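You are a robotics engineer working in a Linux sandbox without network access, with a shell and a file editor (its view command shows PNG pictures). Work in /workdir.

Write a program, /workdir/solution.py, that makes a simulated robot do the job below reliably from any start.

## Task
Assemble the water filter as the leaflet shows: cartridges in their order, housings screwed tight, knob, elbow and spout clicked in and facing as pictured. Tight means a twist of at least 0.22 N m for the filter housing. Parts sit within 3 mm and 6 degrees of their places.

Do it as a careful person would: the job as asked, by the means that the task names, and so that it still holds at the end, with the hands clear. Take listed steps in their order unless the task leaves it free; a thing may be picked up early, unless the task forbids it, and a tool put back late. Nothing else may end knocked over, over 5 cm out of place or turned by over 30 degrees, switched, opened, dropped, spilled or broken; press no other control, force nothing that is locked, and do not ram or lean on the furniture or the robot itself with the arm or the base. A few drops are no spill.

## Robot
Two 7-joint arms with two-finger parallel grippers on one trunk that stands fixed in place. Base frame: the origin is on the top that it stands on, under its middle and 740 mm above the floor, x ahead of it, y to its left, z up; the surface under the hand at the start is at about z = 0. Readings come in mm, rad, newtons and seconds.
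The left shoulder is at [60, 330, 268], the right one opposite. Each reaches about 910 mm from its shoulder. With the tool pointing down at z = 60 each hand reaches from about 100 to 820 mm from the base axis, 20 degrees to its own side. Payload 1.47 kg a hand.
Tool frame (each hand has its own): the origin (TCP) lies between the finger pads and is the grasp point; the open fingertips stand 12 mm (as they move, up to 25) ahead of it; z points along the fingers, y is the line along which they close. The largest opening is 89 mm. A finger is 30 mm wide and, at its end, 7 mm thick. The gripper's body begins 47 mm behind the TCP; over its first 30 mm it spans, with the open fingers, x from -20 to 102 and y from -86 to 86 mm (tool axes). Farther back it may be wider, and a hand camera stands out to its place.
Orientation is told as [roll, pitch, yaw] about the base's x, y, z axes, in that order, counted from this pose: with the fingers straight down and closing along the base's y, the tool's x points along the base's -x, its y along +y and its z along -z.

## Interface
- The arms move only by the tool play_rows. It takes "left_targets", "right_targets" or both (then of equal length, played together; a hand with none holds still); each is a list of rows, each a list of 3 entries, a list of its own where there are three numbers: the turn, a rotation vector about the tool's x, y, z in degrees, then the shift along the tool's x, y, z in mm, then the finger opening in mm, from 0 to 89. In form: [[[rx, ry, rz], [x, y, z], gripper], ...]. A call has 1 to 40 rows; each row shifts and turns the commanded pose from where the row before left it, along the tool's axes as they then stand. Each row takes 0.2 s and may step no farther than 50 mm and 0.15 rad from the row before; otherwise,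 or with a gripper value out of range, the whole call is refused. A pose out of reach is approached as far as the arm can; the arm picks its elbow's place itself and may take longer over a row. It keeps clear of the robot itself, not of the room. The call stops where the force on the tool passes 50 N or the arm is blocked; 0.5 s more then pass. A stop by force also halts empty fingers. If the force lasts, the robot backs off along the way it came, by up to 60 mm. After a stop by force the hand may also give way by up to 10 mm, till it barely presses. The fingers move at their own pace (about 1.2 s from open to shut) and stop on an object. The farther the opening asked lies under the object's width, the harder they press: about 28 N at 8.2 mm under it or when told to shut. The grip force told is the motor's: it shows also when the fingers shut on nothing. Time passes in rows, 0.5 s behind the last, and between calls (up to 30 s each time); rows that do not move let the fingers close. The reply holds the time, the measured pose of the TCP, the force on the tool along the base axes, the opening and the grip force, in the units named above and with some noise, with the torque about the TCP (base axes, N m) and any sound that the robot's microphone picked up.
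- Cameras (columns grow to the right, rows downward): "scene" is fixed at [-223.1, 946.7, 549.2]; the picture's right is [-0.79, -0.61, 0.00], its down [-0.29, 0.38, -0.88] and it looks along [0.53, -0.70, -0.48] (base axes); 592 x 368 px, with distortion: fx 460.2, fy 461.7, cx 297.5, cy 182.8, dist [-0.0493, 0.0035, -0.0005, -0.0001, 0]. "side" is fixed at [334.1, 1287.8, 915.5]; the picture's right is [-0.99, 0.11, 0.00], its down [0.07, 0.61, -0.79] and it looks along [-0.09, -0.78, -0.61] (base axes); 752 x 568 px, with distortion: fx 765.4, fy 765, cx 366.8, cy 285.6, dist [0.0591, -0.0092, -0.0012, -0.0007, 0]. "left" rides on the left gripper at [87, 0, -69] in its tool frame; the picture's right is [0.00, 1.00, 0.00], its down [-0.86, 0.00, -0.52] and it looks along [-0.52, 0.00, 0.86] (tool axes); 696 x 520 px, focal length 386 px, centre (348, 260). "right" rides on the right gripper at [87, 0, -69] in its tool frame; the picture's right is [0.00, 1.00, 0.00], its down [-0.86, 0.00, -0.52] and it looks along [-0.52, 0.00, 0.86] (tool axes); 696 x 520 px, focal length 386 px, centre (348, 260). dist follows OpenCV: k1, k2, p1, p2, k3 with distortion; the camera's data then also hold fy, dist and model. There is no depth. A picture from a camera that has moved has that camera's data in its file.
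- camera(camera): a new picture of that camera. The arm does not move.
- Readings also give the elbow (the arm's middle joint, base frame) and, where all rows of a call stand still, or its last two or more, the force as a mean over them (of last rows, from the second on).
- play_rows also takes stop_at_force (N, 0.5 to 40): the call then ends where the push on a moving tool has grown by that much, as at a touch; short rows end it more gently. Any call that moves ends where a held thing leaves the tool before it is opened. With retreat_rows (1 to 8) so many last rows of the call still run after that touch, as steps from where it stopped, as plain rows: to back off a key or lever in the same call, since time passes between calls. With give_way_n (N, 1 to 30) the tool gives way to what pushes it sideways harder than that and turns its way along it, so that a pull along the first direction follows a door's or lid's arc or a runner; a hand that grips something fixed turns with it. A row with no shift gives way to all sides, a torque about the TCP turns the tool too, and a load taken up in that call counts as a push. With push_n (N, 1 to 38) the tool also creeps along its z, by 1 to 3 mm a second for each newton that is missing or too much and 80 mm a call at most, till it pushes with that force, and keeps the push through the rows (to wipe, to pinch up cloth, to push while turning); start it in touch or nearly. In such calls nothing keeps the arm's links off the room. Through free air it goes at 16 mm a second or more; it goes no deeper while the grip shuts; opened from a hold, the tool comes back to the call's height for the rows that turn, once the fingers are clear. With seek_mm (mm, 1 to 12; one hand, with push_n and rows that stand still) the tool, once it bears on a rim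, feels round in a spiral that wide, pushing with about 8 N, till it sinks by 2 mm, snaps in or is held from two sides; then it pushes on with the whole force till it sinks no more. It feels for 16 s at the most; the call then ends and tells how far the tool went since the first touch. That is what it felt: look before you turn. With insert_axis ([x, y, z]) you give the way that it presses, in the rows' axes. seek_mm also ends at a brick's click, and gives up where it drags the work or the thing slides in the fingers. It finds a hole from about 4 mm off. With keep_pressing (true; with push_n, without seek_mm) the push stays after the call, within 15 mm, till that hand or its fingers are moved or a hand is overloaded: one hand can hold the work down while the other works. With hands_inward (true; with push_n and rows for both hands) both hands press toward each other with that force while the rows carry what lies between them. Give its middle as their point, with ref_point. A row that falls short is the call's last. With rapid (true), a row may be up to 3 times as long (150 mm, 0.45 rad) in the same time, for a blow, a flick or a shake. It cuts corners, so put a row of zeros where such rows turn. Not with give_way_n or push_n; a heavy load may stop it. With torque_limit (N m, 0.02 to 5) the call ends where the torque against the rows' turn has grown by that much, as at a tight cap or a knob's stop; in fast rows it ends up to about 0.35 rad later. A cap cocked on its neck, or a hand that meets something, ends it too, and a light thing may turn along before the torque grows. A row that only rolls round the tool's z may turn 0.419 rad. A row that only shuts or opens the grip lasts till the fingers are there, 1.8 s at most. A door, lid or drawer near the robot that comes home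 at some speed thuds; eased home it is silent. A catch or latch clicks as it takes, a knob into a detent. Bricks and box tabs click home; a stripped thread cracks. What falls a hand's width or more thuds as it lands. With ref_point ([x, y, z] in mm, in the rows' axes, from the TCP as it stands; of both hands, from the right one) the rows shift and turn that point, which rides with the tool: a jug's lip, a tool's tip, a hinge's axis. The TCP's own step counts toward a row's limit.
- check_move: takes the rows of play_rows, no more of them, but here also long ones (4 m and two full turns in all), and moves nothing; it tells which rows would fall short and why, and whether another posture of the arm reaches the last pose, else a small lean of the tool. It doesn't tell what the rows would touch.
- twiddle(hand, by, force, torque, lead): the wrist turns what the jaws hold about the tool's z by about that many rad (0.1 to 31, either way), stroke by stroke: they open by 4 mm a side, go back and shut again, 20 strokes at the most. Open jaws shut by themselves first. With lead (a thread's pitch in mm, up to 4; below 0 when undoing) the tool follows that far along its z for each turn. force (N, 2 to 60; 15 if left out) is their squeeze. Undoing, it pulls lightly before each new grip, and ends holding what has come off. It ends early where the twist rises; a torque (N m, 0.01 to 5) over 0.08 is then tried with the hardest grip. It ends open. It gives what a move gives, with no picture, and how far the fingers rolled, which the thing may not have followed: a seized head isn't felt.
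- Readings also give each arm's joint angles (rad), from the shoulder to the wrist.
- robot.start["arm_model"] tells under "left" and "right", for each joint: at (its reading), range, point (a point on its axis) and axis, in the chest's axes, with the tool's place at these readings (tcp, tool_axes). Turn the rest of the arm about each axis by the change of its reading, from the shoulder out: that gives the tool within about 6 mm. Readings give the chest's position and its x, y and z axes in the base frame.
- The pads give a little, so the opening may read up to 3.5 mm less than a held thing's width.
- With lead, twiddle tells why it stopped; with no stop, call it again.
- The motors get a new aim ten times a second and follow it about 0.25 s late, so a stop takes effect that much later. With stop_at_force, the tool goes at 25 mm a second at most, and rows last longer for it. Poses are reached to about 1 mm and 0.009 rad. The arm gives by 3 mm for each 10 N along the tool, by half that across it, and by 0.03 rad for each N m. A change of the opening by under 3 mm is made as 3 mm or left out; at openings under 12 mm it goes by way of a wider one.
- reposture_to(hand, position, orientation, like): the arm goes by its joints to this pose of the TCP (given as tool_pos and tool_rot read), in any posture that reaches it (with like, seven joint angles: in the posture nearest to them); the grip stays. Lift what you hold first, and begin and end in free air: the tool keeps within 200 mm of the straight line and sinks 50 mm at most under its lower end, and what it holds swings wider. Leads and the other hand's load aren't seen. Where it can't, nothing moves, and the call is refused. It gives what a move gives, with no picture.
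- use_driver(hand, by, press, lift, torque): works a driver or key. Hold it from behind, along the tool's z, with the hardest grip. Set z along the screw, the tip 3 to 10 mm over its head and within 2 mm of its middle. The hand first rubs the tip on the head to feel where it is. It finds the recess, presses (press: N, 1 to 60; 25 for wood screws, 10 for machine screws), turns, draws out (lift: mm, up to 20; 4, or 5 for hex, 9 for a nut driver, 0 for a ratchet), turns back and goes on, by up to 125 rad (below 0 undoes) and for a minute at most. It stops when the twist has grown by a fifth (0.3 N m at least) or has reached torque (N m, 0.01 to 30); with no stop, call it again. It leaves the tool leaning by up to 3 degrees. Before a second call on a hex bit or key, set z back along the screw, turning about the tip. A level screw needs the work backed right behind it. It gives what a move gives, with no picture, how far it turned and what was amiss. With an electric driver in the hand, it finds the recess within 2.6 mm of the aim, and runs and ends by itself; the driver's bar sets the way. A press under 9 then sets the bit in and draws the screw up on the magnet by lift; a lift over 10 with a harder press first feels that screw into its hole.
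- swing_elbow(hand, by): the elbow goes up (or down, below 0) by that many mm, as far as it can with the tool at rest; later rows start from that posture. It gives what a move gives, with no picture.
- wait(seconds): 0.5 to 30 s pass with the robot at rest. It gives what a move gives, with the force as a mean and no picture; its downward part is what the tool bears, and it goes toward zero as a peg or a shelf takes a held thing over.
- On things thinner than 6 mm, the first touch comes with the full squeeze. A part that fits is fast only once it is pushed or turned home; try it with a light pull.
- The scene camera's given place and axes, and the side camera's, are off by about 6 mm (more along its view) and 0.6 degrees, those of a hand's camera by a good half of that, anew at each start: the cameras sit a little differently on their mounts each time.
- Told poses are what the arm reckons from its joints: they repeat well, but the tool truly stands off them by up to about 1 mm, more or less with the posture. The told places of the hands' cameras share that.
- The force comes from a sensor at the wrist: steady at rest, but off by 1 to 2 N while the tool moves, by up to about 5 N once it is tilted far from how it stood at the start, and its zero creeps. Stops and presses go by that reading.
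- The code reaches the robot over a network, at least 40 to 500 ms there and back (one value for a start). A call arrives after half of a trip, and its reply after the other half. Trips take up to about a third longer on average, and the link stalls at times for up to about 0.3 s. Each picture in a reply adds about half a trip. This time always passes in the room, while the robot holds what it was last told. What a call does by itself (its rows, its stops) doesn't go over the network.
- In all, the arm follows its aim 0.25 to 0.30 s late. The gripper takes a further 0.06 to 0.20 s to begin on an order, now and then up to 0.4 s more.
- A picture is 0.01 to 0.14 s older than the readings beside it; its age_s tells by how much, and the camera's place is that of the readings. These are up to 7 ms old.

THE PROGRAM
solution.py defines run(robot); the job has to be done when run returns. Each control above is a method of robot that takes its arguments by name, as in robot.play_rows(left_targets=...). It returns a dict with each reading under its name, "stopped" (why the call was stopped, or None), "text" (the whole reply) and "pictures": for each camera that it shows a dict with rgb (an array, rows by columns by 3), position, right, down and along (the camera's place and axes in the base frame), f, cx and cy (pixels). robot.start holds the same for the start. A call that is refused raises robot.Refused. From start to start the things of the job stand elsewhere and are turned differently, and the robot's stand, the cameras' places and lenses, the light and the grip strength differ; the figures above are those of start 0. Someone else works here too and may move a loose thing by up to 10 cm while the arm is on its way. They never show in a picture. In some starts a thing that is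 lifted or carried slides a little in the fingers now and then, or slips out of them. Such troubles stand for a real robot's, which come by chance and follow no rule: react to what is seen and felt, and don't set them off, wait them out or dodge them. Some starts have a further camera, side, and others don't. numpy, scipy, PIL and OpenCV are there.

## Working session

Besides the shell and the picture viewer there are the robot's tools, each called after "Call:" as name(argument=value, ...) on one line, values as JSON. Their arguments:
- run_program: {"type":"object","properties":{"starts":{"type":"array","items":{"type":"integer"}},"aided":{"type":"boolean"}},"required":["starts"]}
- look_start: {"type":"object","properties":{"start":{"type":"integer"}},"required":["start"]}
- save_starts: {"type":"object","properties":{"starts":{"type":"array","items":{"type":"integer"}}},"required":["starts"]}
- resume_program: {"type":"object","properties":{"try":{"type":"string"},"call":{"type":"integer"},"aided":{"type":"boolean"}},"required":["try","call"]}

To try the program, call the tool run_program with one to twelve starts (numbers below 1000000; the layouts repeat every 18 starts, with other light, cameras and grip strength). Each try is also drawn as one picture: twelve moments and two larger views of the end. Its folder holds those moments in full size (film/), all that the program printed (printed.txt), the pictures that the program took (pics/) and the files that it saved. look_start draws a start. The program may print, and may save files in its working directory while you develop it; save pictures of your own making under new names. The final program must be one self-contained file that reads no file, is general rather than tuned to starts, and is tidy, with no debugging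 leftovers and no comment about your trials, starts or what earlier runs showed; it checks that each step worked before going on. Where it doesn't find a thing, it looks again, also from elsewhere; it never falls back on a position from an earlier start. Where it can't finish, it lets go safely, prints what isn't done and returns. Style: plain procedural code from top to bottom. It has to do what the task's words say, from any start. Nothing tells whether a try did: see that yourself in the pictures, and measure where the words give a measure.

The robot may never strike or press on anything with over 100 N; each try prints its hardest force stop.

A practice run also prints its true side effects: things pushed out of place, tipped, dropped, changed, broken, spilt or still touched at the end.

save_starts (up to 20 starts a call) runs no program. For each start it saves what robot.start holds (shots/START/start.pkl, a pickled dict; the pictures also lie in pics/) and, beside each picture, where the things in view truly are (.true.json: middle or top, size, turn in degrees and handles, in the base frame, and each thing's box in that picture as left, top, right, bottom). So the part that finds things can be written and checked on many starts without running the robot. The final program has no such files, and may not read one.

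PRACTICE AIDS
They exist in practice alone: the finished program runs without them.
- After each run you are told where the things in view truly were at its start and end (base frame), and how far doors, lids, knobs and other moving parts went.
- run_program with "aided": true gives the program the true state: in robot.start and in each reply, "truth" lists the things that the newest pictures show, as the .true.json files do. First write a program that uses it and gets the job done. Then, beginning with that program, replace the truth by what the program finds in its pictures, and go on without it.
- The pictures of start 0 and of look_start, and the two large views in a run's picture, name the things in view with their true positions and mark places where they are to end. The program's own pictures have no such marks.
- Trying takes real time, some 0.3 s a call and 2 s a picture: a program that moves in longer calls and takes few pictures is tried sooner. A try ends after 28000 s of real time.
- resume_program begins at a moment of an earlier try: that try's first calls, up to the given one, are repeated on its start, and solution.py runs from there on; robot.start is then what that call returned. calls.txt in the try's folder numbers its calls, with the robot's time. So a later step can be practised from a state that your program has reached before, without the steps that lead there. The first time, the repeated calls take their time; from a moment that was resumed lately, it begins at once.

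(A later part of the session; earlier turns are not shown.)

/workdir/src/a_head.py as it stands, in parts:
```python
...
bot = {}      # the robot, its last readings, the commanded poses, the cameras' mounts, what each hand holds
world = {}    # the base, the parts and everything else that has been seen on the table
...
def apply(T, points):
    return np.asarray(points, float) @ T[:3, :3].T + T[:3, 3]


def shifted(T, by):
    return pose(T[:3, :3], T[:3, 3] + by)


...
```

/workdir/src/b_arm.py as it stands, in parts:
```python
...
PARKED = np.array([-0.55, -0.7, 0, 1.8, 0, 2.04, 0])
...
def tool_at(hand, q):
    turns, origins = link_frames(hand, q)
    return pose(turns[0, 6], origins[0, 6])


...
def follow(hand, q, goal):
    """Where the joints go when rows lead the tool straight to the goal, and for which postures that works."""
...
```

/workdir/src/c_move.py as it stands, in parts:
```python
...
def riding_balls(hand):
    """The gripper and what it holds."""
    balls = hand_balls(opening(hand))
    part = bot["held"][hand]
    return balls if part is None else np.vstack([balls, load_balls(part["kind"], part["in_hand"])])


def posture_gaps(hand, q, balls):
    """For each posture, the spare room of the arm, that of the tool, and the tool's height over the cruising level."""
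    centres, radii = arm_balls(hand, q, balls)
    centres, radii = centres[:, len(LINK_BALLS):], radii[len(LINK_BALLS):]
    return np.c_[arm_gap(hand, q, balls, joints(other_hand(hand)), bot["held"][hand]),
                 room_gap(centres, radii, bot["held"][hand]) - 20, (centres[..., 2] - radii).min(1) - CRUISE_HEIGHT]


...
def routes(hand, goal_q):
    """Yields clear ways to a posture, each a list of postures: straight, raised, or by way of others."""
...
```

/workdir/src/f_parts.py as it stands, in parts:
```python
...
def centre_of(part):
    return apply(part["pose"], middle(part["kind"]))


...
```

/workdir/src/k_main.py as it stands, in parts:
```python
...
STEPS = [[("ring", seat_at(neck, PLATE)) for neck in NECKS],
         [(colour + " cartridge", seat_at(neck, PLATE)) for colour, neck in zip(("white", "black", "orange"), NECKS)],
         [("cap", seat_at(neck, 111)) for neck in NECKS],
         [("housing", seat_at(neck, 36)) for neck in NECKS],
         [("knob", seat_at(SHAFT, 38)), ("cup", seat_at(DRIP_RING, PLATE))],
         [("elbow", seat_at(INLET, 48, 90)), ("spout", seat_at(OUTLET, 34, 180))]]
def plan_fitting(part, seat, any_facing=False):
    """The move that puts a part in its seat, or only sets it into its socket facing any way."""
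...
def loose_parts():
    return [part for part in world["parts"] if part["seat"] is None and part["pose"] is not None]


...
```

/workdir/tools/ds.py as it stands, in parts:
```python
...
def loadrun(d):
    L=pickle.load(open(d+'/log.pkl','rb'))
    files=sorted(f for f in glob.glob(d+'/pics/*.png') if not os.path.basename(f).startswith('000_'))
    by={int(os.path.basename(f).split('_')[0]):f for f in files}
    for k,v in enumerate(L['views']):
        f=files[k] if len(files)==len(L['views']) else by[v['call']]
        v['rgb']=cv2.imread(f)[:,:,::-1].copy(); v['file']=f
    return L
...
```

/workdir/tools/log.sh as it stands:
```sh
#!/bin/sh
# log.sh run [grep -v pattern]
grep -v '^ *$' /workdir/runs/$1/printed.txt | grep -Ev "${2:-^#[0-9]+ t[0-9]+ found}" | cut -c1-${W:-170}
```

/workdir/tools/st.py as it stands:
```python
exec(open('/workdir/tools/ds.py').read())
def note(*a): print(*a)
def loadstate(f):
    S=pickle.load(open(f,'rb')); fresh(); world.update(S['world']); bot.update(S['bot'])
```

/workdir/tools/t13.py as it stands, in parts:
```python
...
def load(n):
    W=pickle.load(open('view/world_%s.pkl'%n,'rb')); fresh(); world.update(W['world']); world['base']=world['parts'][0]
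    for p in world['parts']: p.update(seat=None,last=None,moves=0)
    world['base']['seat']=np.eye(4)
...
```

```bash
cd /workdir; W=200 tools/log.sh 020_start0 'found|over|look_again|aim|grip' | tail -n +18 | cut -d' ' -f1,3- | head -120
```

```text
#108 in hand ring 0.78 0.78 [0.2 -0.2 -0.0] [0.1 0.1 0.1]
#112   felt 0 [0.0 0.0 0.0] -1.89 [0.9 0.1 -1.9]
#118 seated? ring 0.81 [1.1 -0.2 -0.6] 0.72 0
#118 == MOVE ring left seat 5.81 lean 0>0 [170.6 473.4 13.8] -> [265.3 213.1 51.2]
#129 in hand ring 0.73 0.73 [1.0 -0.2 0.0] [0.1 -0.3 0.4]
#132 in hand ring 0.77 0.77 [-1.3 0.1 -0.2] [0.2 -0.3 -0.5]
#136   felt 0 [0.0 0.0 0.0] -1.08 [1.0 0.4 -1.1]
#142 seated? ring 0.80 [0.1 0.0 -0.5] 0.18 0
#142 == MOVE ring left seat 5.86 lean 0>0 [87.9 474.4 13.7] -> [265.4 131.2 51.2]
#155 refused [0.2 -0.8 -0.6 2.7 1.9 -0.6 -0.1] [0.3 -0.7 -0.4 2.7 1.3 -0.0 0.5]
#161 in hand ring 0.80 0.80 [-0.2 0.5 0.1] [0.0 -0.3 -0.1]
#164 in hand ring 0.50 0.73 [0.5 -0.1 0.6] [-0.0 -4.2 0.1]
#168   felt 0 [0.0 0.0 0.0] -2.43 [0.8 0.1 -2.4]
#174 seated? ring 0.86 [0.0 -0.6 0.1] 0.56 0
#174 == MOVE white cartridge left seat 0.89 lean 0>0 [324.4 411.9 42.9] -> [265.1 295.1 32.3]
#185 in hand white cartridge 0.82 0.82 [-0.4 0.3 -0.2] [0.1 0.1 -0.0]
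#188 in hand white cartridge 0.78 0.78 [0.2 0.1 0.1] [0.0 0.1 -0.0]
#192   felt 0 [0.0 0.0 0.0] -0.04 [0.2 -0.1 -0.0]
#198 seated? white cartridge 0.88 [0.2 0.5 0.7] 0.25 0
#198 == MOVE black cartridge left seat 0.81 lean 0>0 [420.8 600.2 42.9] -> [265.3 212.6 32.1]
#209 in hand black cartridge 0.81 0.81 [-0.4 0.4 -0.0] [-0.2 -0.1 -0.0]
#212 in hand black cartridge 0.82 0.82 [0.3 -0.1 0.3] [0.1 0.1 0.0]
#216   felt 0 [0.0 0.0 0.0] -0.70 [0.2 0.0 -0.7]
#222 seated? black cartridge 0.93 [0.2 0.3 -0.2] 0.20 0
#222 == MOVE orange cartridge left seat 2.70 lean 15>15 [16.5 471.6 42.9] -> [265.1 130.9 32.1]
#235 in hand orange cartridge 0.88 0.88 [0.5 -0.0 0.3] [0.1 -0.6 -0.1]
#238 in hand orange cartridge 0.84 0.84 [-0.2 0.1 -0.0] [-0.1 0.1 0.1]
#242   felt 0 [0.0 0.0 0.0] 0.09 [-0.1 0.0 0.1]
#248 seated? orange cartridge 0.91 [0.1 0.0 -0.0] 0.02 0
#248 == MOVE cap left seat 2.41 lean 0>0 [387.5 286.8 5.1] -> [265.6 295.1 110.9]
#260 in hand cap 0.97 0.97 [-0.2 0.2 -0.1] [-0.0 -0.4 0.0]
#260 cartridge top 0.92 [0.3 0.5 0.0]
#263 in hand cap 0.92 0.92 [0.7 0.2 0.3] [0.0 0.2 0.0]
#263 cartridge top 0.95 [0.1 -0.0 0.0]
#267   felt 0 [0.0 0.0 0.0] 0.09 [0.5 0.2 0.1]
#273 seated? cap 0.96 [0.5 -0.4 -0.7] 0.23 0
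#273 == MOVE cap left seat 1.87 lean 0>0 [412.5 352.6 5.2] -> [265.7 212.6 111.1]
#284 in hand cap 0.92 0.92 [0.5 0.3 0.1] [0.0 0.1 0.0]
#284 cartridge top 0.87 [0.4 0.7 -0.0]
#287 in hand cap 0.97 0.97 [-0.2 -0.0 0.0] [0.0 0.1 -0.0]
#287 cartridge top 0.86 [0.0 0.1 0.0]
#291   felt 0 [0.0 0.0 0.0] 0.09 [0.4 -0.3 0.1]
#297 seated? cap 0.99 [0.2 -0.1 -0.5] 0.16 0
#297 == MOVE cap left seat 7.09 lean 30>30 [135.4 229.0 5.0] -> [265.5 131.2 111.2]
#308 in hand cap 0.94 0.94 [-0.4 0.1 -0.2] [-0.0 -0.5 0.1]
#308 cartridge top 0.84 [0.7 -0.6 0.0]
#311 in hand cap 0.97 0.97 [0.1 -0.0 -0.2] [-0.1 -0.3 0.1]
#311 cartridge top 0.82 [0.4 -0.6 0.0]
#315   felt 0 [0.0 0.0 0.0] 0.63 [-0.1 0.2 0.6]
#321 seated? cap 0.99 [-0.1 -0.4 -0.5] 0.50 0
#321 == MOVE housing left table 5.83 lean 0>90 [488.4 -120.8 26.0] -> [257.6 485.0 0.0]
solution.py:469: Gimbal lock detected. Setting third angle to zero since it is not possible to uniquely determine all angles.
 if all(swing(hand, via) for via in route[:-1]) and swing(hand, q, goal):
solution.py:486: Gimbal lock detected. Setting third angle to zero since it is not possible to uniquely determine all angles.
 return travel(hand, q, goal)
#338 in hand housing 0.70 0.70 [0.6 -0.0 -0.0] [-0.0 0.5 0.1]
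#340 put down housing [1.0 0.7 10.8]
#344 == MOVE housing left seat 2.35 lean 0>0 [257.6 485.0 50.0] -> [265.3 295.0 46.0]
the has moved
#347 == MOVE housing left seat 1.60 lean 1>0 [258.1 486.1 61.8] -> [265.3 295.0 46.0]
#358 in hand housing 0.53 0.53 [0.8 0.4 0.5] [-0.2 0.1 -0.0]
#361 in hand housing 0.60 0.60 [-0.2 0.1 -0.1] [0.0 0.1 0.0]
#366   felt 0 [0.0 0.0 0.0] -0.32 [-0.4 0.5 -0.3]
#369   twiddle [264.6 294.9 131.2] ['fingers rolled: 18.919', 'strokes: 8', 'stopped: the twist at the wrist rose to the torque asked for']
#375 seated? housing 0.68 [-0.1 0.4 -0.1] 0.81 0
#375 == MOVE housing left table 8.89 lean 30>60 [416.5 145.4 26.1] -> [397.5 264.5 0.0]
#389 in hand housing 0.59 0.59 [0.3 0.3 -0.0] [0.1 0.0 0.5]
#392 put down housing [1.1 -0.4 0.1]
#396 == MOVE housing left seat 1.46 lean 0>0 [397.5 264.5 50.0] -> [264.8 212.5 46.2]
#408 in hand housing 0.56 0.56 [0.6 0.2 0.2] [-0.4 -0.2 -0.0]
#411 in hand housing 0.53 0.70 [-1.4 0.0 0.2] [0.2 -0.7 0.0]
#416   felt 0 [0.0 0.0 0.0] 1.44 [-0.2 0.9 1.4]
#419   twiddle [265.3 212.7 129.1] ['fingers rolled: 18.919', 'strokes: 8', 'stopped: the twist at the wrist rose to the torque asked for']
#425 seated? housing 0.71 [-0.3 -0.2 -0.3] 0.58 0
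#425 == MOVE housing right table 10.49 lean 15>75 [70.9 -107.9 25.7] -> [397.6 265.1 0.0]
the arm has no clear way to the housing
#426 == MOVE housing right table 11.10 lean 15>75 [70.9 -107.9 25.7] -> [397.6 285.1 0.0]
the arm has no clear way to the housing
#426 == MOVE housing right table 12.81 lean 15>75 [70.9 -107.9 25.7] -> [397.6 245.1 0.0]
the arm has no clear way to the housing
#426 == MOVE housing right table 12.92 lean 15>75 [70.9 -107.9 25.7] -> [397.6 265.1 0.0]
the arm has no clear way to the housing
#426 == MOVE housing right table 15.29 lean 15>75 [70.9 -107.9 25.7] -> [397.6 305.1 0.0]
the arm has no clear way to the housing
#426 == MOVE housing right table 14.10 lean 15>75 [70.9 -107.9 25.7] -> [477.6 -114.9 0.0]
the arm has no clear way to the housing
#426 == MOVE housing right table 11.34 lean 15>75 [70.9 -107.9 25.7] -> [397.6 285.1 0.0]
the arm has no clear way to the housing
#426 == MOVE housing right table 13.39 lean 15>75 [70.9 -107.9 25.7] -> [397.6 245.1 0.0]
the arm has no clear way to the housing
#426 == MOVE housing right table 15.99 lean 15>75 [70.9 -107.9 25.7] -> [397.6 245.1 0.0]
the arm has no clear way to the housing
Not place: housing, knob, cup, elbow, spout
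#426 END
```

```bash
cd /workdir && W=200 tools/log.sh 020_start15 'found|over|look_again|aim|grip|in hand (ring|cap|.* cartridge)|cartridge top|felt 0.*\] -?[01]\.' | sed 's/^\(#[0-9]*\) t[0-9]*/\1/' | tail -n +16 | head -50
```

```text
#226   felt 1 [0.7 0.4 0.0] 23.27 [0.7 -0.2 23.3]
#228   felt 2 [0.0 0.8 0.0] 0.17 [0.6 0.3 0.2]
#234 seated? orange cartridge 0.88 [0.4 -0.4 -0.0] 0.43 0
#234 == MOVE cap left seat 1.60 lean 0>0 [454.2 188.9 4.9] -> [309.9 434.5 110.7]
#258 seated? cap 0.97 [0.5 -0.5 -0.4] 0.14 0
#258 == MOVE cap left seat 1.72 lean 0>0 [321.2 734.2 5.3] -> [307.7 352.5 111.1]
#276   felt 0 [0.0 0.0 0.0] 5.05 [0.3 -0.0 5.1]
#278   felt 1 [0.7 0.4 0.0] 5.05 [0.4 0.7 5.1]
#280   felt 2 [0.0 0.8 0.0] 0.25 [0.3 0.6 0.3]
#286 seated? cap 0.94 [0.9 -0.4 -0.5] 0.35 0
#286 == MOVE cap left seat 3.86 lean 15>15 [115.2 510.7 5.1] -> [305.6 270.7 110.9]
#311 seated? cap 0.99 [0.3 -1.3 -0.3] 0.48 0
#311 == MOVE housing left table 3.87 lean 44>45 [45.8 143.9 25.7] -> [298.5 625.3 0.0]
the left arm has no clear way to the housing
#311 == MOVE housing left table 4.25 lean 44>45 [45.8 143.9 25.7] -> [298.5 645.3 0.0]
the left arm has no clear way to the housing
#311 == MOVE housing left table 4.80 lean 44>45 [45.8 143.9 25.7] -> [218.5 625.3 0.0]
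the left arm has no clear way to the housing
#311 == MOVE housing left table 4.52 lean 44>45 [45.8 143.9 25.7] -> [258.5 625.3 0.0]
the left arm has no clear way to the housing
#311 == MOVE housing left table 5.26 lean 45>45 [445.2 302.6 25.3] -> [438.5 305.3 0.0]
#322 in hand housing 0.51 0.68 [-0.3 0.2 0.9] [0.1 1.5 0.2]
#325 put down housing [0.1 -0.3 -0.1]
#329 == MOVE housing left seat 1.66 lean 0>0 [438.5 305.3 50.0] -> [309.6 434.7 45.8]
#341 in hand housing 0.45 0.56 [-0.7 -0.2 0.9] [-0.6 0.9 0.0]
#344 in hand housing 0.56 0.56 [0.4 -0.1 0.0] [-0.1 0.0 0.0]
#349   felt 0 [0.0 0.0 0.0] 2.03 [-0.3 -1.5 2.0]
#352   twiddle [309.7 434.2 130.0] ['fingers rolled: 18.972', 'strokes: 8', 'stopped: the twist at the wrist rose to the torque asked for']
#358 seated? housing 0.74 [0.1 0.6 -0.1] 0.85 0
#358 == MOVE housing left table 4.09 lean 44>45 [45.8 143.9 25.7] -> [438.0 205.0 0.0]
the left arm has no clear way to the housing
#358 == MOVE housing left table 5.20 lean 44>45 [45.8 143.9 25.7] -> [178.0 25.0 0.0]
the left arm has no clear way to the housing
#358 == MOVE housing left table 5.09 lean 44>45 [45.8 143.9 25.7] -> [378.0 625.0 0.0]
the left arm has no clear way to the housing
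#358 == MOVE housing left table 4.90 lean 44>45 [45.8 143.9 25.7] -> [178.0 65.0 0.0]
the left arm has no clear way to the housing
#358 == MOVE housing left table 4.50 lean 44>45 [45.8 143.9 25.7] -> [178.0 85.0 0.0]
the left arm has no clear way to the housing
#358 == MOVE housing left table 6.33 lean 59>30 [45.8 143.9 25.7] -> [178.0 85.0 0.0]
the left arm has no clear way to the housing
Not in place: housing, housing, knob, cup, elbow, spout
#359 END
```

```bash
cd /workdir && W=200 tools/log.sh 020_start9 'found|over|look_again|aim|grip|in hand (ring|cap|.* cartridge)|cartridge top|felt 0.*\] -?[01]\.' | sed 's/^\(#[0-9]*\) t[0-9]*/\1/' | tail -n +20 | head -90
```

```text
#302   felt 0 [0.0 0.0 0.0] 5.93 [0.5 -0.5 5.9]
#304   felt 1 [0.7 0.4 0.0] 5.73 [0.6 0.4 5.7]
#306   felt 2 [0.0 0.8 0.0] 5.03 [0.4 0.6 5.0]
#308   felt 3 [-0.7 0.4 0.0] 0.43 [-0.1 0.4 0.4]
#314 seated? cap 0.97 [-0.3 -0.3 -0.8] 0.50 0
#314 == MOVE housing left seat 1.88 lean 1>0 [276.0 -92.0 50.2] -> [327.2 238.4 46.2]
the fingers did not close on the housing
#323 == MOVE housing left seat 1.73 lean 1>0 [276.3 -93.5 50.2] -> [327.2 238.4 46.2]
the housing has moved
#325 == MOVE housing left seat 1.63 lean 1>0 [324.5 -83.9 50.1] -> [327.2 238.4 46.2]
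#335 in hand housing 0.51 0.59 [-2.0 0.2 1.2] [-0.4 3.2 0.1]
#338 in hand housing 0.58 0.58 [0.5 -0.2 0.0] [0.2 0.1 -0.0]
#346   twiddle [327.9 240.2 132.1] ['fingers rolled: 18.745', 'strokes: 8', 'stopped: the twist at the wrist rose to the torque asked for']
#352 seated? housing 0.51 [-0.4 -0.2 0.4] 0.66 0
#352 == MOVE housing left table 3.74 lean 30>60 [137.3 -18.4 26.0] -> [351.5 448.9 0.0]
#364 in hand housing 0.50 0.50 [-0.3 0.1 -0.0] [0.0 0.1 0.0]
#366 put down housing [0.1 0.1 10.8]
#370 == MOVE housing left seat 1.84 lean 0>0 [351.5 448.9 50.0] -> [332.0 158.0 46.3]
the housing has moved
#373 == MOVE housing left table 7.27 lean 0>90 [488.7 -118.8 26.0] -> [451.5 148.9 0.0]
solution.py:469: UserWarning: Gimbal lock detected. Setting third angle to zero since it is not possible to uniquely determine all angles.
  if all(swing(hand, via) for via in route[:-1]) and swing(hand, q, goal):
solution.py:486: UserWarning: Gimbal lock detected. Setting third angle to zero since it is not possible to uniquely determine all angles.
  return travel(hand, q, goal)
#389 in hand housing 0.77 0.77 [0.4 0.1 0.5] [0.0 0.3 0.3]
#392 put down housing [-1.2 0.3 0.1]
#396 == MOVE housing left seat 1.93 lean 0>0 [451.5 148.9 50.0] -> [332.0 158.0 46.3]
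#409 in hand housing 0.52 0.61 [-1.0 0.1 0.8] [0.0 1.3 -0.0]
#412 in hand housing 0.61 0.61 [0.1 0.2 -0.1] [-0.0 0.0 -0.0]
#420   twiddle [332.7 158.1 132.1] ['chest axes: [[1.0, 0.0, 0.0], [0.0, 1.0, 0.0], [0.0, 0.0, 1.0]]', 'fingers rolled: 17.279', 'strokes: 7']
#421   twiddle [332.7 158.1 132.2] ['fingers rolled: 1.71', 'strokes: 3', 'stopped: the twist at the wrist rose to the torque asked for']
#427 seated? housing 0.65 [-0.1 -0.3 0.1] 0.40 0
#427 == MOVE housing left table 6.17 lean 14>15 [343.3 398.6 25.8] -> [356.6 405.7 25.6]
#439 in hand housing 0.49 0.49 [0.5 -0.1 -0.1] [0.0 0.3 0.5]
#441 put down housing [0.8 -0.2 10.9]
#445 == MOVE housing left table 3.78 lean 30>60 [331.6 449.0 25.6] -> [311.6 429.0 0.0]
the housing has moved
#450 == MOVE housing left table 4.18 lean 36>45 [328.8 441.8 32.7] -> [451.6 469.0 0.0]
#461 in hand housing 0.44 0.54 [-0.9 -0.3 1.7] [-0.3 1.5 0.0]
#463 put down housing [0.2 -1.0 10.7]
#467 == MOVE housing left seat 1.52 lean 0>0 [451.6 469.0 50.0] -> [336.8 76.2 46.3]
the housing has moved
#470 == MOVE housing left seat 2.07 lean 1>0 [450.9 468.9 61.6] -> [336.8 76.2 46.3]
#480 in hand housing 0.21 0.30 [-1.6 0.2 5.2] [0.4 2.5 -0.0]
#483 in hand housing 0.19 0.41 [0.5 -0.6 6.5] [1.9 -21.2 0.7]
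#487   felt 0 [0.0 0.0 0.0] 79.80 [0.8 -0.1 79.8]
#489   felt 1 [0.7 0.4 0.0] 79.90 [1.1 0.1 79.9]
#491   felt 2 [0.0 0.8 0.0] 79.80 [0.8 0.9 79.8]
#493   felt 3 [-0.7 0.4 0.0] 79.90 [-0.1 0.5 79.9]
#495   felt 4 [-0.7 -0.4 0.0] 79.80 [0.3 -0.5 79.8]
#497   felt 5 [-0.0 -0.8 0.0] 79.60 [0.4 -0.7 79.6]
#499   felt 6 [0.7 -0.4 0.0] 79.60 [2.0 0.2 79.6]
#501   felt 7 [1.4 0.8 0.0] 79.50 [2.1 1.1 79.5]
#503   felt 8 [0.7 1.5 0.0] 79.40 [1.7 1.9 79.4]
#505   felt 9 [-0.3 1.6 0.0] 79.60 [0.4 2.1 79.6]
#507   felt 10 [-1.2 1.1 0.0] 79.60 [-0.1 2.2 79.6]
#509   felt 11 [-1.6 0.2 0.0] 79.60 [-0.3 0.8 79.6]
#511   felt 12 [-1.4 -0.8 0.0] 79.40 [-0.3 -0.0 79.4]
#513   felt 13 [-0.7 -1.5 0.0] 79.50 [0.9 -0.2 79.5]
#515   felt 14 [0.3 -1.6 0.0] 79.10 [1.8 -0.5 79.1]
#517   felt 15 [1.2 -1.1 0.0] 79.30 [2.8 0.3 79.3]
#519   felt 16 [1.6 -0.2 0.0] 79.20 [3.1 1.4 79.2]
the housing does not go in
#523 in hand housing 0.35 0.58 [-2.1 -0.0 1.8] [0.9 10.1 0.3]
#526 put down housing [-0.3 0.5 -1.3]
#530 == MOVE housing left seat 1.85 lean 1>0 [450.9 468.9 61.6] -> [336.3 76.1 46.2]
the housing has moved
#533 == MOVE housing left table 8.36 lean 1>90 [508.9 514.9 25.3] -> [151.4 508.9 0.0]
#545 in hand housing 0.75 0.75 [0.6 -0.1 0.2] [-0.0 0.6 0.3]
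#548 put down housing [-0.4 0.9 -0.8]
#552 == MOVE housing left seat 2.72 lean 0>0 [151.4 508.9 50.0] -> [336.3 76.1 46.2]
#564 in hand housing 0.04 0.19 [0.9 -0.1 8.6] [-0.5 19.1 0.4]
#567 in hand housing 0.06 0.15 [0.9 -0.2 9.0] [-0.2 19.4 0.2]
#571   felt 0 [0.0 0.0 0.0] 63.47 [0.8 0.8 63.5]
#573   felt 1 [0.7 0.4 0.0] 61.47 [1.8 0.8 61.5]
#575   felt 2 [0.0 0.8 0.0] 61.67 [1.5 1.2 61.7]
#577   felt 3 [-0.7 0.4 0.0] 60.07 [0.2 0.3 60.1]
#579   felt 4 [-0.7 -0.4 0.0] 60.17 [0.4 -0.5 60.2]
#581   felt 5 [-0.0 -0.8 0.0] 59.67 [0.8 -1.0 59.7]
#583   felt 6 [0.7 -0.4 0.0] 57.57 [1.9 -0.3 57.6]
#585   felt 7 [1.4 0.8 0.0] 56.97 [1.7 1.1 57.0]
#587   felt 8 [0.7 1.5 0.0] 56.97 [1.6 1.4 57.0]
#589   felt 9 [-0.3 1.6 0.0] 57.27 [1.0 1.8 57.3]
#591   felt 10 [-1.2 1.1 0.0] 58.17 [-0.1 1.3 58.2]
#593   felt 11 [-1.6 0.2 0.0] 59.67 [-0.4 0.6 59.7]
#595   felt 12 [-1.4 -0.8 0.0] 60.37 [-0.5 -0.7 60.4]
#597   felt 13 [-0.7 -1.5 0.0] 59.37 [0.6 -0.8 59.4]
#599   felt 14 [0.3 -1.6 0.0] 58.17 [1.8 -1.0 58.2]
#601   felt 15 [1.2 -1.1 0.0] 56.77 [2.4 -0.6 56.8]
#603   felt 16 [1.6 -0.2 0.0] 55.77 [2.8 0.4 55.8]
```

```bash
cd /workdir && W=200 tools/log.sh 020_start9 'found' | sed 's/^\(#[0-9]*\) t[0-9]*/\1/' | awk '/^#31[4-9]|^#32[0-9]|^#47[0-9]|^#53[0-9]|^#55[0-9]/' | head -30; cat > tools/pics.py <<'EOF'
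# pics.py run call,call,... [cols] [scale]
import sys,glob,cv2,numpy as np,os
d='/workdir/runs/'+sys.argv[1]; fs={int(os.path.basename(f).split('_')[0]):f for f in glob.glob(d+'/pics/*.png')}
import pickle
L=pickle.load(open(d+'/log.pkl','rb')); files=sorted(f for f in fs.values() if not os.path.basename(f).startswith('000_'))
calls=[v['call'] for v in L['views']]
ims=[]
for c in map(int,sys.argv[2].split(',')):
    k=max(i for i,x in enumerate(calls) if x<=c); im=cv2.imread(files[k]); im=(255*(im/255.)**0.75).astype(np.uint8)
    cv2.putText(im,str(calls[k]),(5,25),0,0.9,(0,255,255),2); ims.append(im)
cols=int(sys.argv[3]) if len(sys.argv)>3 else 3; sc=float(sys.argv[4]) if len(sys.argv)>4 else 0.65
ims+=[ims[0]*0]*(-len(ims)%cols)
S=np.vstack([np.hstack(ims[i:i+cols]) for i in range(0,len(ims),cols)])
cv2.imwrite('/workdir/view/a.png',cv2.resize(S,None,fx=sc,fy=sc,interpolation=cv2.INTER_AREA))
EOF
python tools/pics.py 020_start9 319,325,461,473,480,483,545,556,564
```

```text
#314 seated? cap 0.97 [-0.3 -0.3 -0.8] 0.50 0
#314 == MOVE housing left seat 1.88 lean 1>0 [276.0 -92.0 50.2] -> [327.2 238.4 46.2]
#317 look_again housing 0.61 [0.3 -1.5 -0.0] 0.27
#321 grip housing 40.90 [0.5 -0.3 0.1]
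#323 == MOVE housing left seat 1.73 lean 1>0 [276.3 -93.5 50.2] -> [327.2 238.4 46.2]
#325 look_again housing 0.00 [1.5 1.2 -0.0] 0.06
#325 == MOVE housing left seat 1.63 lean 1>0 [324.5 -83.9 50.1] -> [327.2 238.4 46.2]
#327 look_again housing 0.62 [-0.0 -0.0 -0.1] 0.13
#470 look_again housing 0.34 [3.4 -0.6 0.1] 0.96
#470 == MOVE housing left seat 2.07 lean 1>0 [450.9 468.9 61.6] -> [336.8 76.2 46.3]
#472 look_again housing 0.62 [1.2 0.2 -0.1] 0.63
#476 grip housing 50.70 [-0.2 0.4 0.5]
#530 == MOVE housing left seat 1.85 lean 1>0 [450.9 468.9 61.6] -> [336.3 76.1 46.2]
#533 look_again housing 0.00 [-0.2 0.5 -0.0] 0.12
#533 == MOVE housing left table 8.36 lean 1>90 [508.9 514.9 25.3] -> [151.4 508.9 0.0]
#535 look_again housing 0.77 [0.1 -0.3 0.3] 0.67
#539 grip housing 50.40 [0.2 -0.8 0.4]
#552 == MOVE housing left seat 2.72 lean 0>0 [151.4 508.9 50.0] -> [336.3 76.1 46.2]
#555 look_again housing 0.66 [-0.8 0.9 0.2] 0.54
#559 grip housing 50.70 [0.1 0.3 0.3]
```

View /workdir/view/a.png

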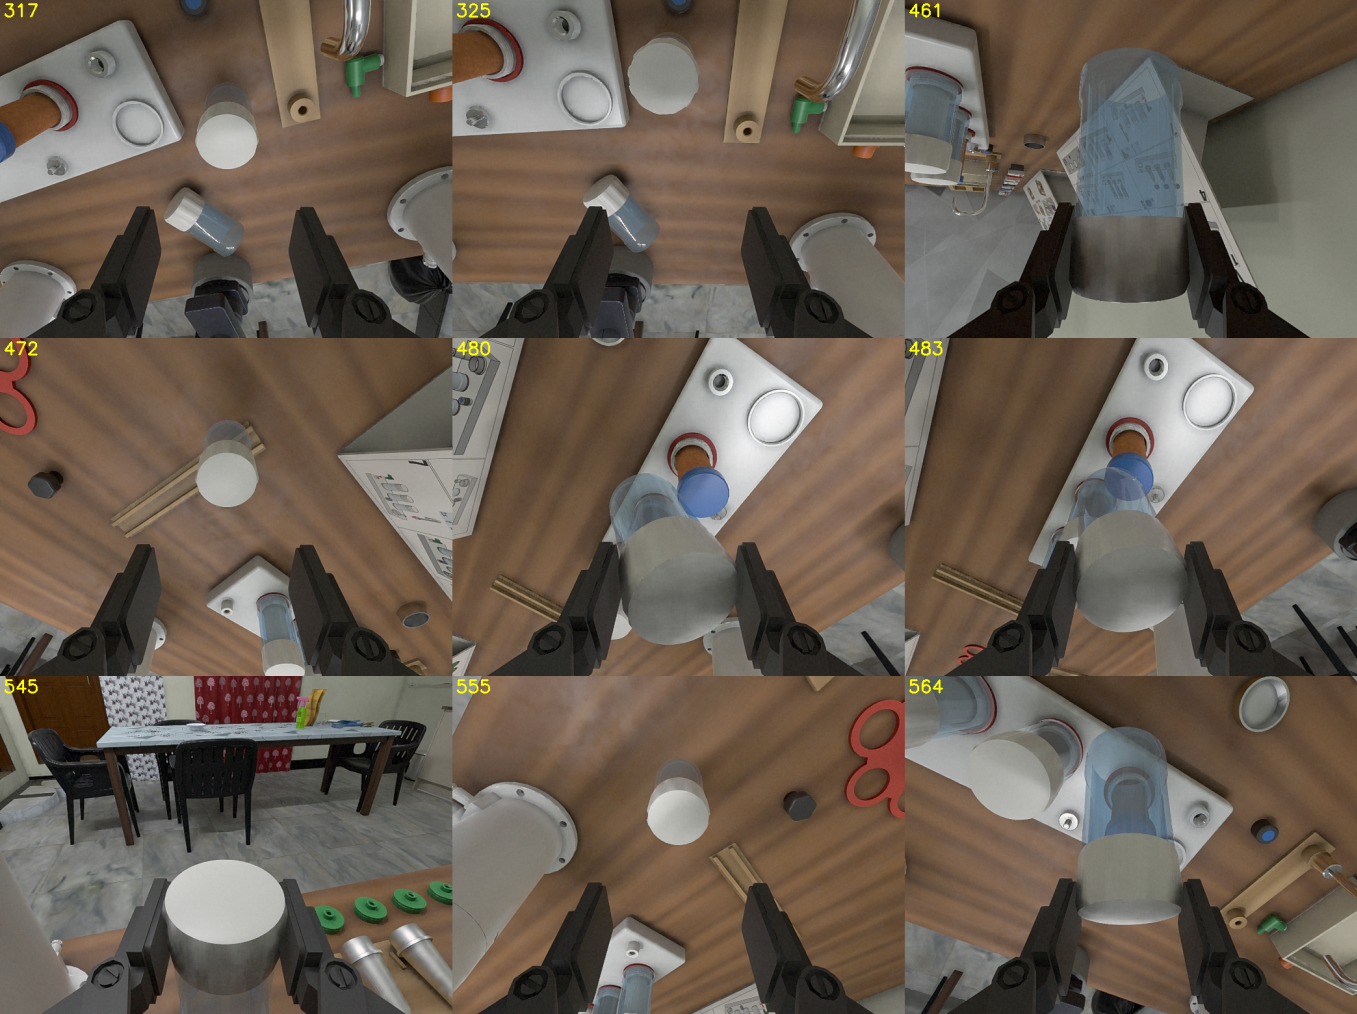

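```bash
cd /workdir && for s in 0 15 9; do echo start $s; grep 'in hand' runs/020_start$s/printed.txt | python -c "
import sys,re
for l in sys.stdin:
    v=[float(x) for x in re.findall(r'-?\d+\.\d+',l)]
    if max(map(abs,v[2:5]))>1.5 or max(map(abs,v[5:8]))>2.5 or v[1]<0.45: print(' ',l.strip())
"; grep -c 'in hand' runs/020_start$s/printed.txt; grep -E 'refused|other posture' runs/020_start$s/printed.txt | wc -l; done; cat runs/020_start9/printed.txt | grep -E 'aim housing' | head -20
```

```text
start 0
  #164 t272 in hand ring 0.50 0.73 [0.5 -0.1 0.6] [-0.0 -4.2 0.1]
24
14
start 15
  #147 t233 in hand ring 0.52 0.73 [1.0 -0.4 -1.8] [1.5 -3.1 0.3]
21
1
start 9
  #122 t194 in hand ring 0.57 0.73 [-0.7 0.0 -0.7] [1.2 2.7 -0.2]
  #147 t236 in hand ring 0.60 0.80 [0.2 -0.1 0.1] [-0.1 -3.3 0.0]
  #335 t540 in hand housing 0.51 0.59 [-2.0 0.2 1.2] [-0.4 3.2 0.1]
  #461 t964 in hand housing 0.44 0.54 [-0.9 -0.3 1.7] [-0.3 1.5 0.0]
  #480 t1000 in hand housing 0.21 0.30 [-1.6 0.2 5.2] [0.4 2.5 -0.0]
  #483 t1003 in hand housing 0.19 0.41 [0.5 -0.6 6.5] [1.9 -21.2 0.7]
  #523 t1058 in hand housing 0.35 0.58 [-2.1 -0.0 1.8] [0.9 10.1 0.3]
  #564 t1141 in hand housing 0.04 0.19 [0.9 -0.1 8.6] [-0.5 19.1 0.4]
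  #567 t1143 in hand housing 0.06 0.15 [0.9 -0.2 9.0] [-0.2 19.4 0.2]
  #608 t1204 in hand housing 0.17 0.27 [3.4 0.2 7.8] [-1.2 21.1 0.5]
  #629 t1239 in hand housing 0.09 0.19 [1.6 -0.5 9.3] [1.8 -7.7 0.2]
  #632 t1242 in hand housing 0.09 0.19 [1.1 0.1 10.3] [-0.2 18.8 0.1]
  #673 t1303 in hand housing 0.07 0.33 [1.8 0.0 8.9] [0.6 22.9 -0.4]
36
0
#335 t540 aim housing [-0.1 0.2 0.1] [1.4 2.0 1.4]
#338 t542 aim housing [-0.0 0.2 0.1] [1.3 1.6 1.5]
#409 t770 aim housing [0.1 0.3 -0.0] [-0.1 -1.4 1.2]
#412 t773 aim housing [-0.3 -0.1 -0.1] [-0.3 -1.6 1.0]
#480 t1000 aim housing [-0.4 0.0 -0.0] [1.3 -1.9 5.6]
#483 t1003 aim housing [-0.6 -0.1 -0.0] [-3.2 4.7 10.8]
#564 t1141 aim housing [0.2 0.3 -0.1] [0.4 0.4 0.2]
#567 t1143 aim housing [0.2 0.3 -0.1] [0.3 0.4 0.2]
#629 t1239 aim housing [0.0 -0.3 -0.1] [-0.1 -0.4 -0.3]
#632 t1242 aim housing [-0.1 -0.3 -0.1] [-0.2 -0.4 -0.3]
```

```bash
cd /workdir && sed -n '555,565p;620,630p' runs/020_start9/calls.txt | tr '\n' ';'; W=200 tools/log.sh 020_start9 'found|felt|over' | sed 's/^\(#[0-9]*\) t[0-9]*/\1/' | tail -22; python tools/pics.py 020_start9 608,618,629,632,673,358,409,412,335
```

```text
555 1123.3 s camera;556 1124.5 s play_rows;557 1129.8 s play_rows;558 1131.3 s play_rows;559 1132.7 s play_rows;560 1134.4 s play_rows;561 1137.2 s play_rows;562 1138.3 s reposture_to;563 1140.6 s reposture_to;564 1140.8 s camera;565 1142.4 s play_rows;620 1222.7 s play_rows;621 1227.9 s play_rows;622 1229.4 s play_rows;623 1230.9 s play_rows;624 1232.6 s play_rows;625 1234.8 s play_rows;626 1235.9 s reposture_to;627 1237.5 s reposture_to;628 1239.2 s reposture_to;629 1239.3 s camera;630 1240.8 s play_rows;#564 in hand housing 0.04 0.19 [0.9 -0.1 8.6] [-0.5 19.1 0.4]
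#564 aim housing [0.2 0.3 -0.1] [0.4 0.4 0.2]
#567 in hand housing 0.06 0.15 [0.9 -0.2 9.0] [-0.2 19.4 0.2]
#567 aim housing [0.2 0.3 -0.1] [0.3 0.4 0.2]
the housing does not go in
#608 in hand housing 0.17 0.27 [3.4 0.2 7.8] [-1.2 21.1 0.5]
#610 put down housing [0.1 -0.2 15.9]
#614 == MOVE housing left seat 2.73 lean 0>0 [151.4 508.9 50.0] -> [336.5 76.3 46.1]
#617 look_again housing 0.01 [0.2 -1.2 0.0] 0.15
the housing has moved
#617 == MOVE housing left seat 2.62 lean 1>0 [128.9 521.5 50.2] -> [336.5 76.3 46.1]
#619 look_again housing 0.66 [-0.6 0.5 0.0] 0.50
#623 grip housing 50.70 [0.4 0.1 -0.2]
#629 in hand housing 0.09 0.19 [1.6 -0.5 9.3] [1.8 -7.7 0.2]
#629 aim housing [0.0 -0.3 -0.1] [-0.1 -0.4 -0.3]
#632 in hand housing 0.09 0.19 [1.1 0.1 10.3] [-0.2 18.8 0.1]
#632 aim housing [-0.1 -0.3 -0.1] [-0.2 -0.4 -0.3]
the housing does not go in
#673 in hand housing 0.07 0.33 [1.8 0.0 8.9] [0.6 22.9 -0.4]
#675 put down housing [0.9 0.9 10.8]
Not in place: housing, knob, cup, elbow, spout
#680 END
```

View /workdir/view/a.png

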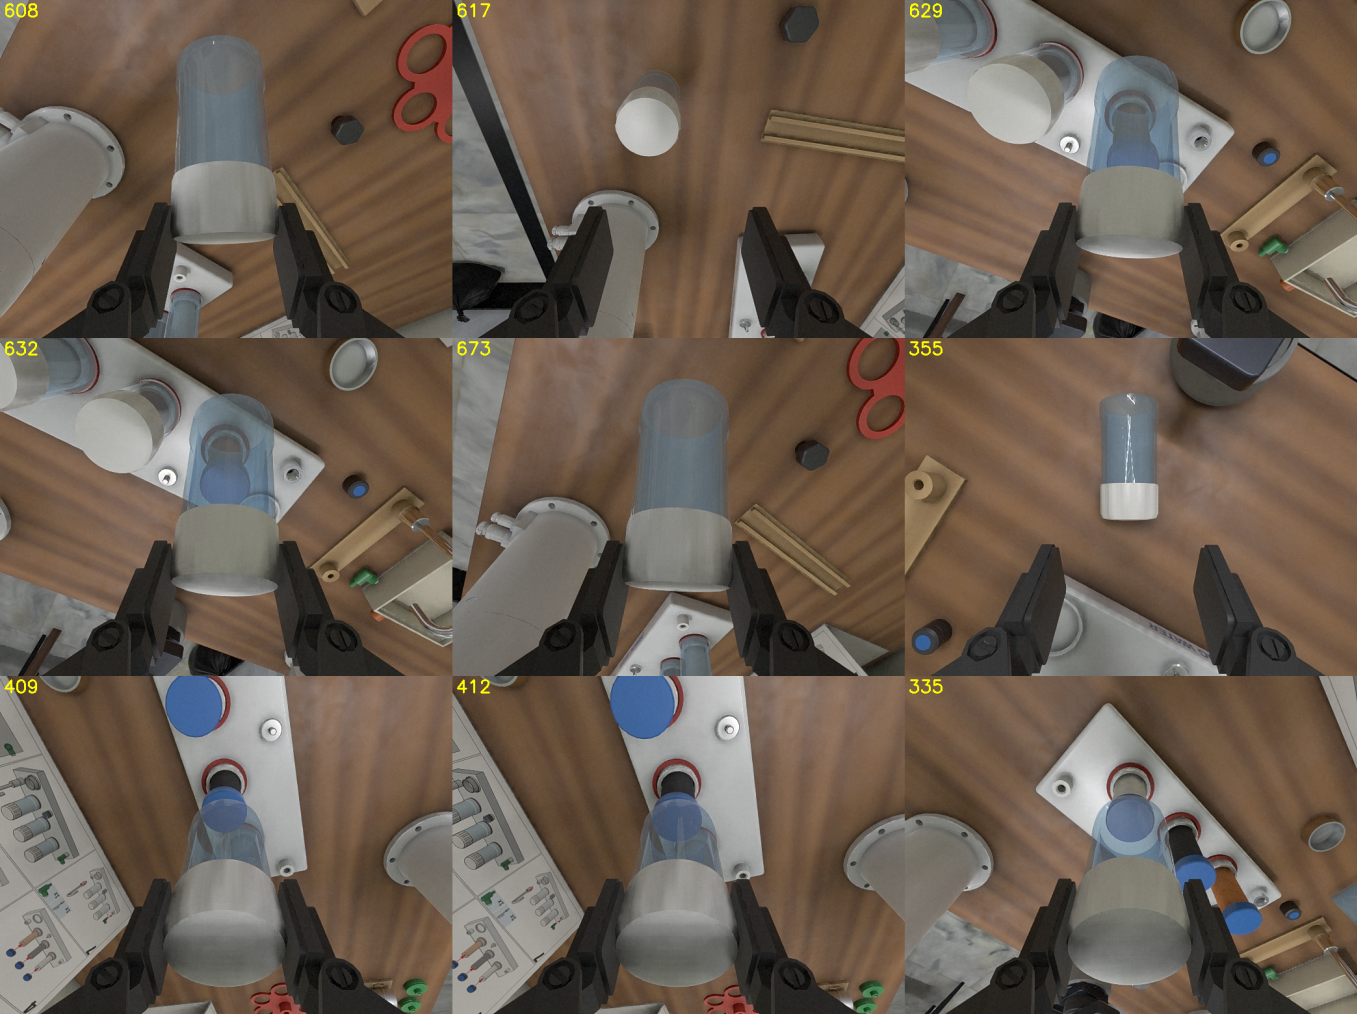

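```bash
cd /workdir && cat > /tmp/t.py <<'EOF'
exec(open('/workdir/tools/st.py').read())
loadstate('runs/020_start9/state_552.pkl')
L=pickle.load(open('runs/020_start9/log.pkl','rb')); V={v['call']:v for v in L['views']}
part=[p for p in loose_parts() if p['kind']=='housing'][0]
plan=plan_fitting(part,STEPS[3][2][1])
q=V[555]['joints']['left']; T=V[555]['tool']; g=V[564]['joints']['left']
print(q,g,T[:3,3],V[564]['tool'][:3,3],plan['leave'][2][0][:3,3],plan['take'][2][2][:3,3])
q=follow('left',q,shifted(T,(plan['take'][2][2][2,3]-T[2,3])*Z))[0][0]
part.update(pose=None,in_hand=plan['in_hand']); bot['held']['left']=part
bot['reading']={'left_joint angles':q,'right_joint angles':PARKED,'left_finger_gap':50,'right_finger_gap':89}
balls=riding_balls('left')
r=next(routes('left',g)); print(len(r))
for a,b in zip([q]+r,r):
    Q=np.linspace(a,b,9); G=posture_gaps('left',Q,balls)
    for x,gg in zip(Q,G): print(apply(tool_at('left',x)@part['in_hand'],[0,0,0]).round(),gg.round())
print([(p['kind'],centre_of(p).round()) for p in world['parts'] if p['kind']=='housing' and p['pose'] is not None])
EOF
python /tmp/t.py
```

```text
[-0.61 -1.11 -0.38  2.82 -0.34  1.42  1.63] [ 0.66 -0.3   0.08  2.39  0.02  1.05  1.31] [152.  509.4 213.1] [336.8  75.4 213.2] [336.29  76.05 213.  ] [151.4  508.85 213.  ]
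2
[152. 509. 120.] [27. 24. -6.]
[151. 510. 127.] [27. 24.  2.]
[151. 510. 135.] [27. 24.  9.]
[151. 511. 142.] [27. 24. 17.]
[151. 511. 150.] [27. 24. 24.]
[151. 511. 157.] [27. 24. 32.]
[151. 510. 165.] [27. 24. 39.]
[152. 510. 172.] [27. 24. 47.]
[152. 509. 180.] [27. 24. 54.]
[152. 509. 180.] [27. 24. 54.]
[204. 498. 183.] [27. 24. 58.]
[256. 472. 184.] [27. 24. 58.]
[303. 432. 181.] [27. 24. 56.]
[342. 377. 176.] [27. 24. 50.]
[368. 310. 166.] [27. 23. 40.]
[378. 235. 154.] [27. -8. 28.]
[368. 155. 139.] [ 27. -29.  13.]
[337.  76. 120.] [ 27. -37.  -5.]
[('housing', array([327., 240.,  86.])), ('housing', array([332., 158.,  86.]))]
```

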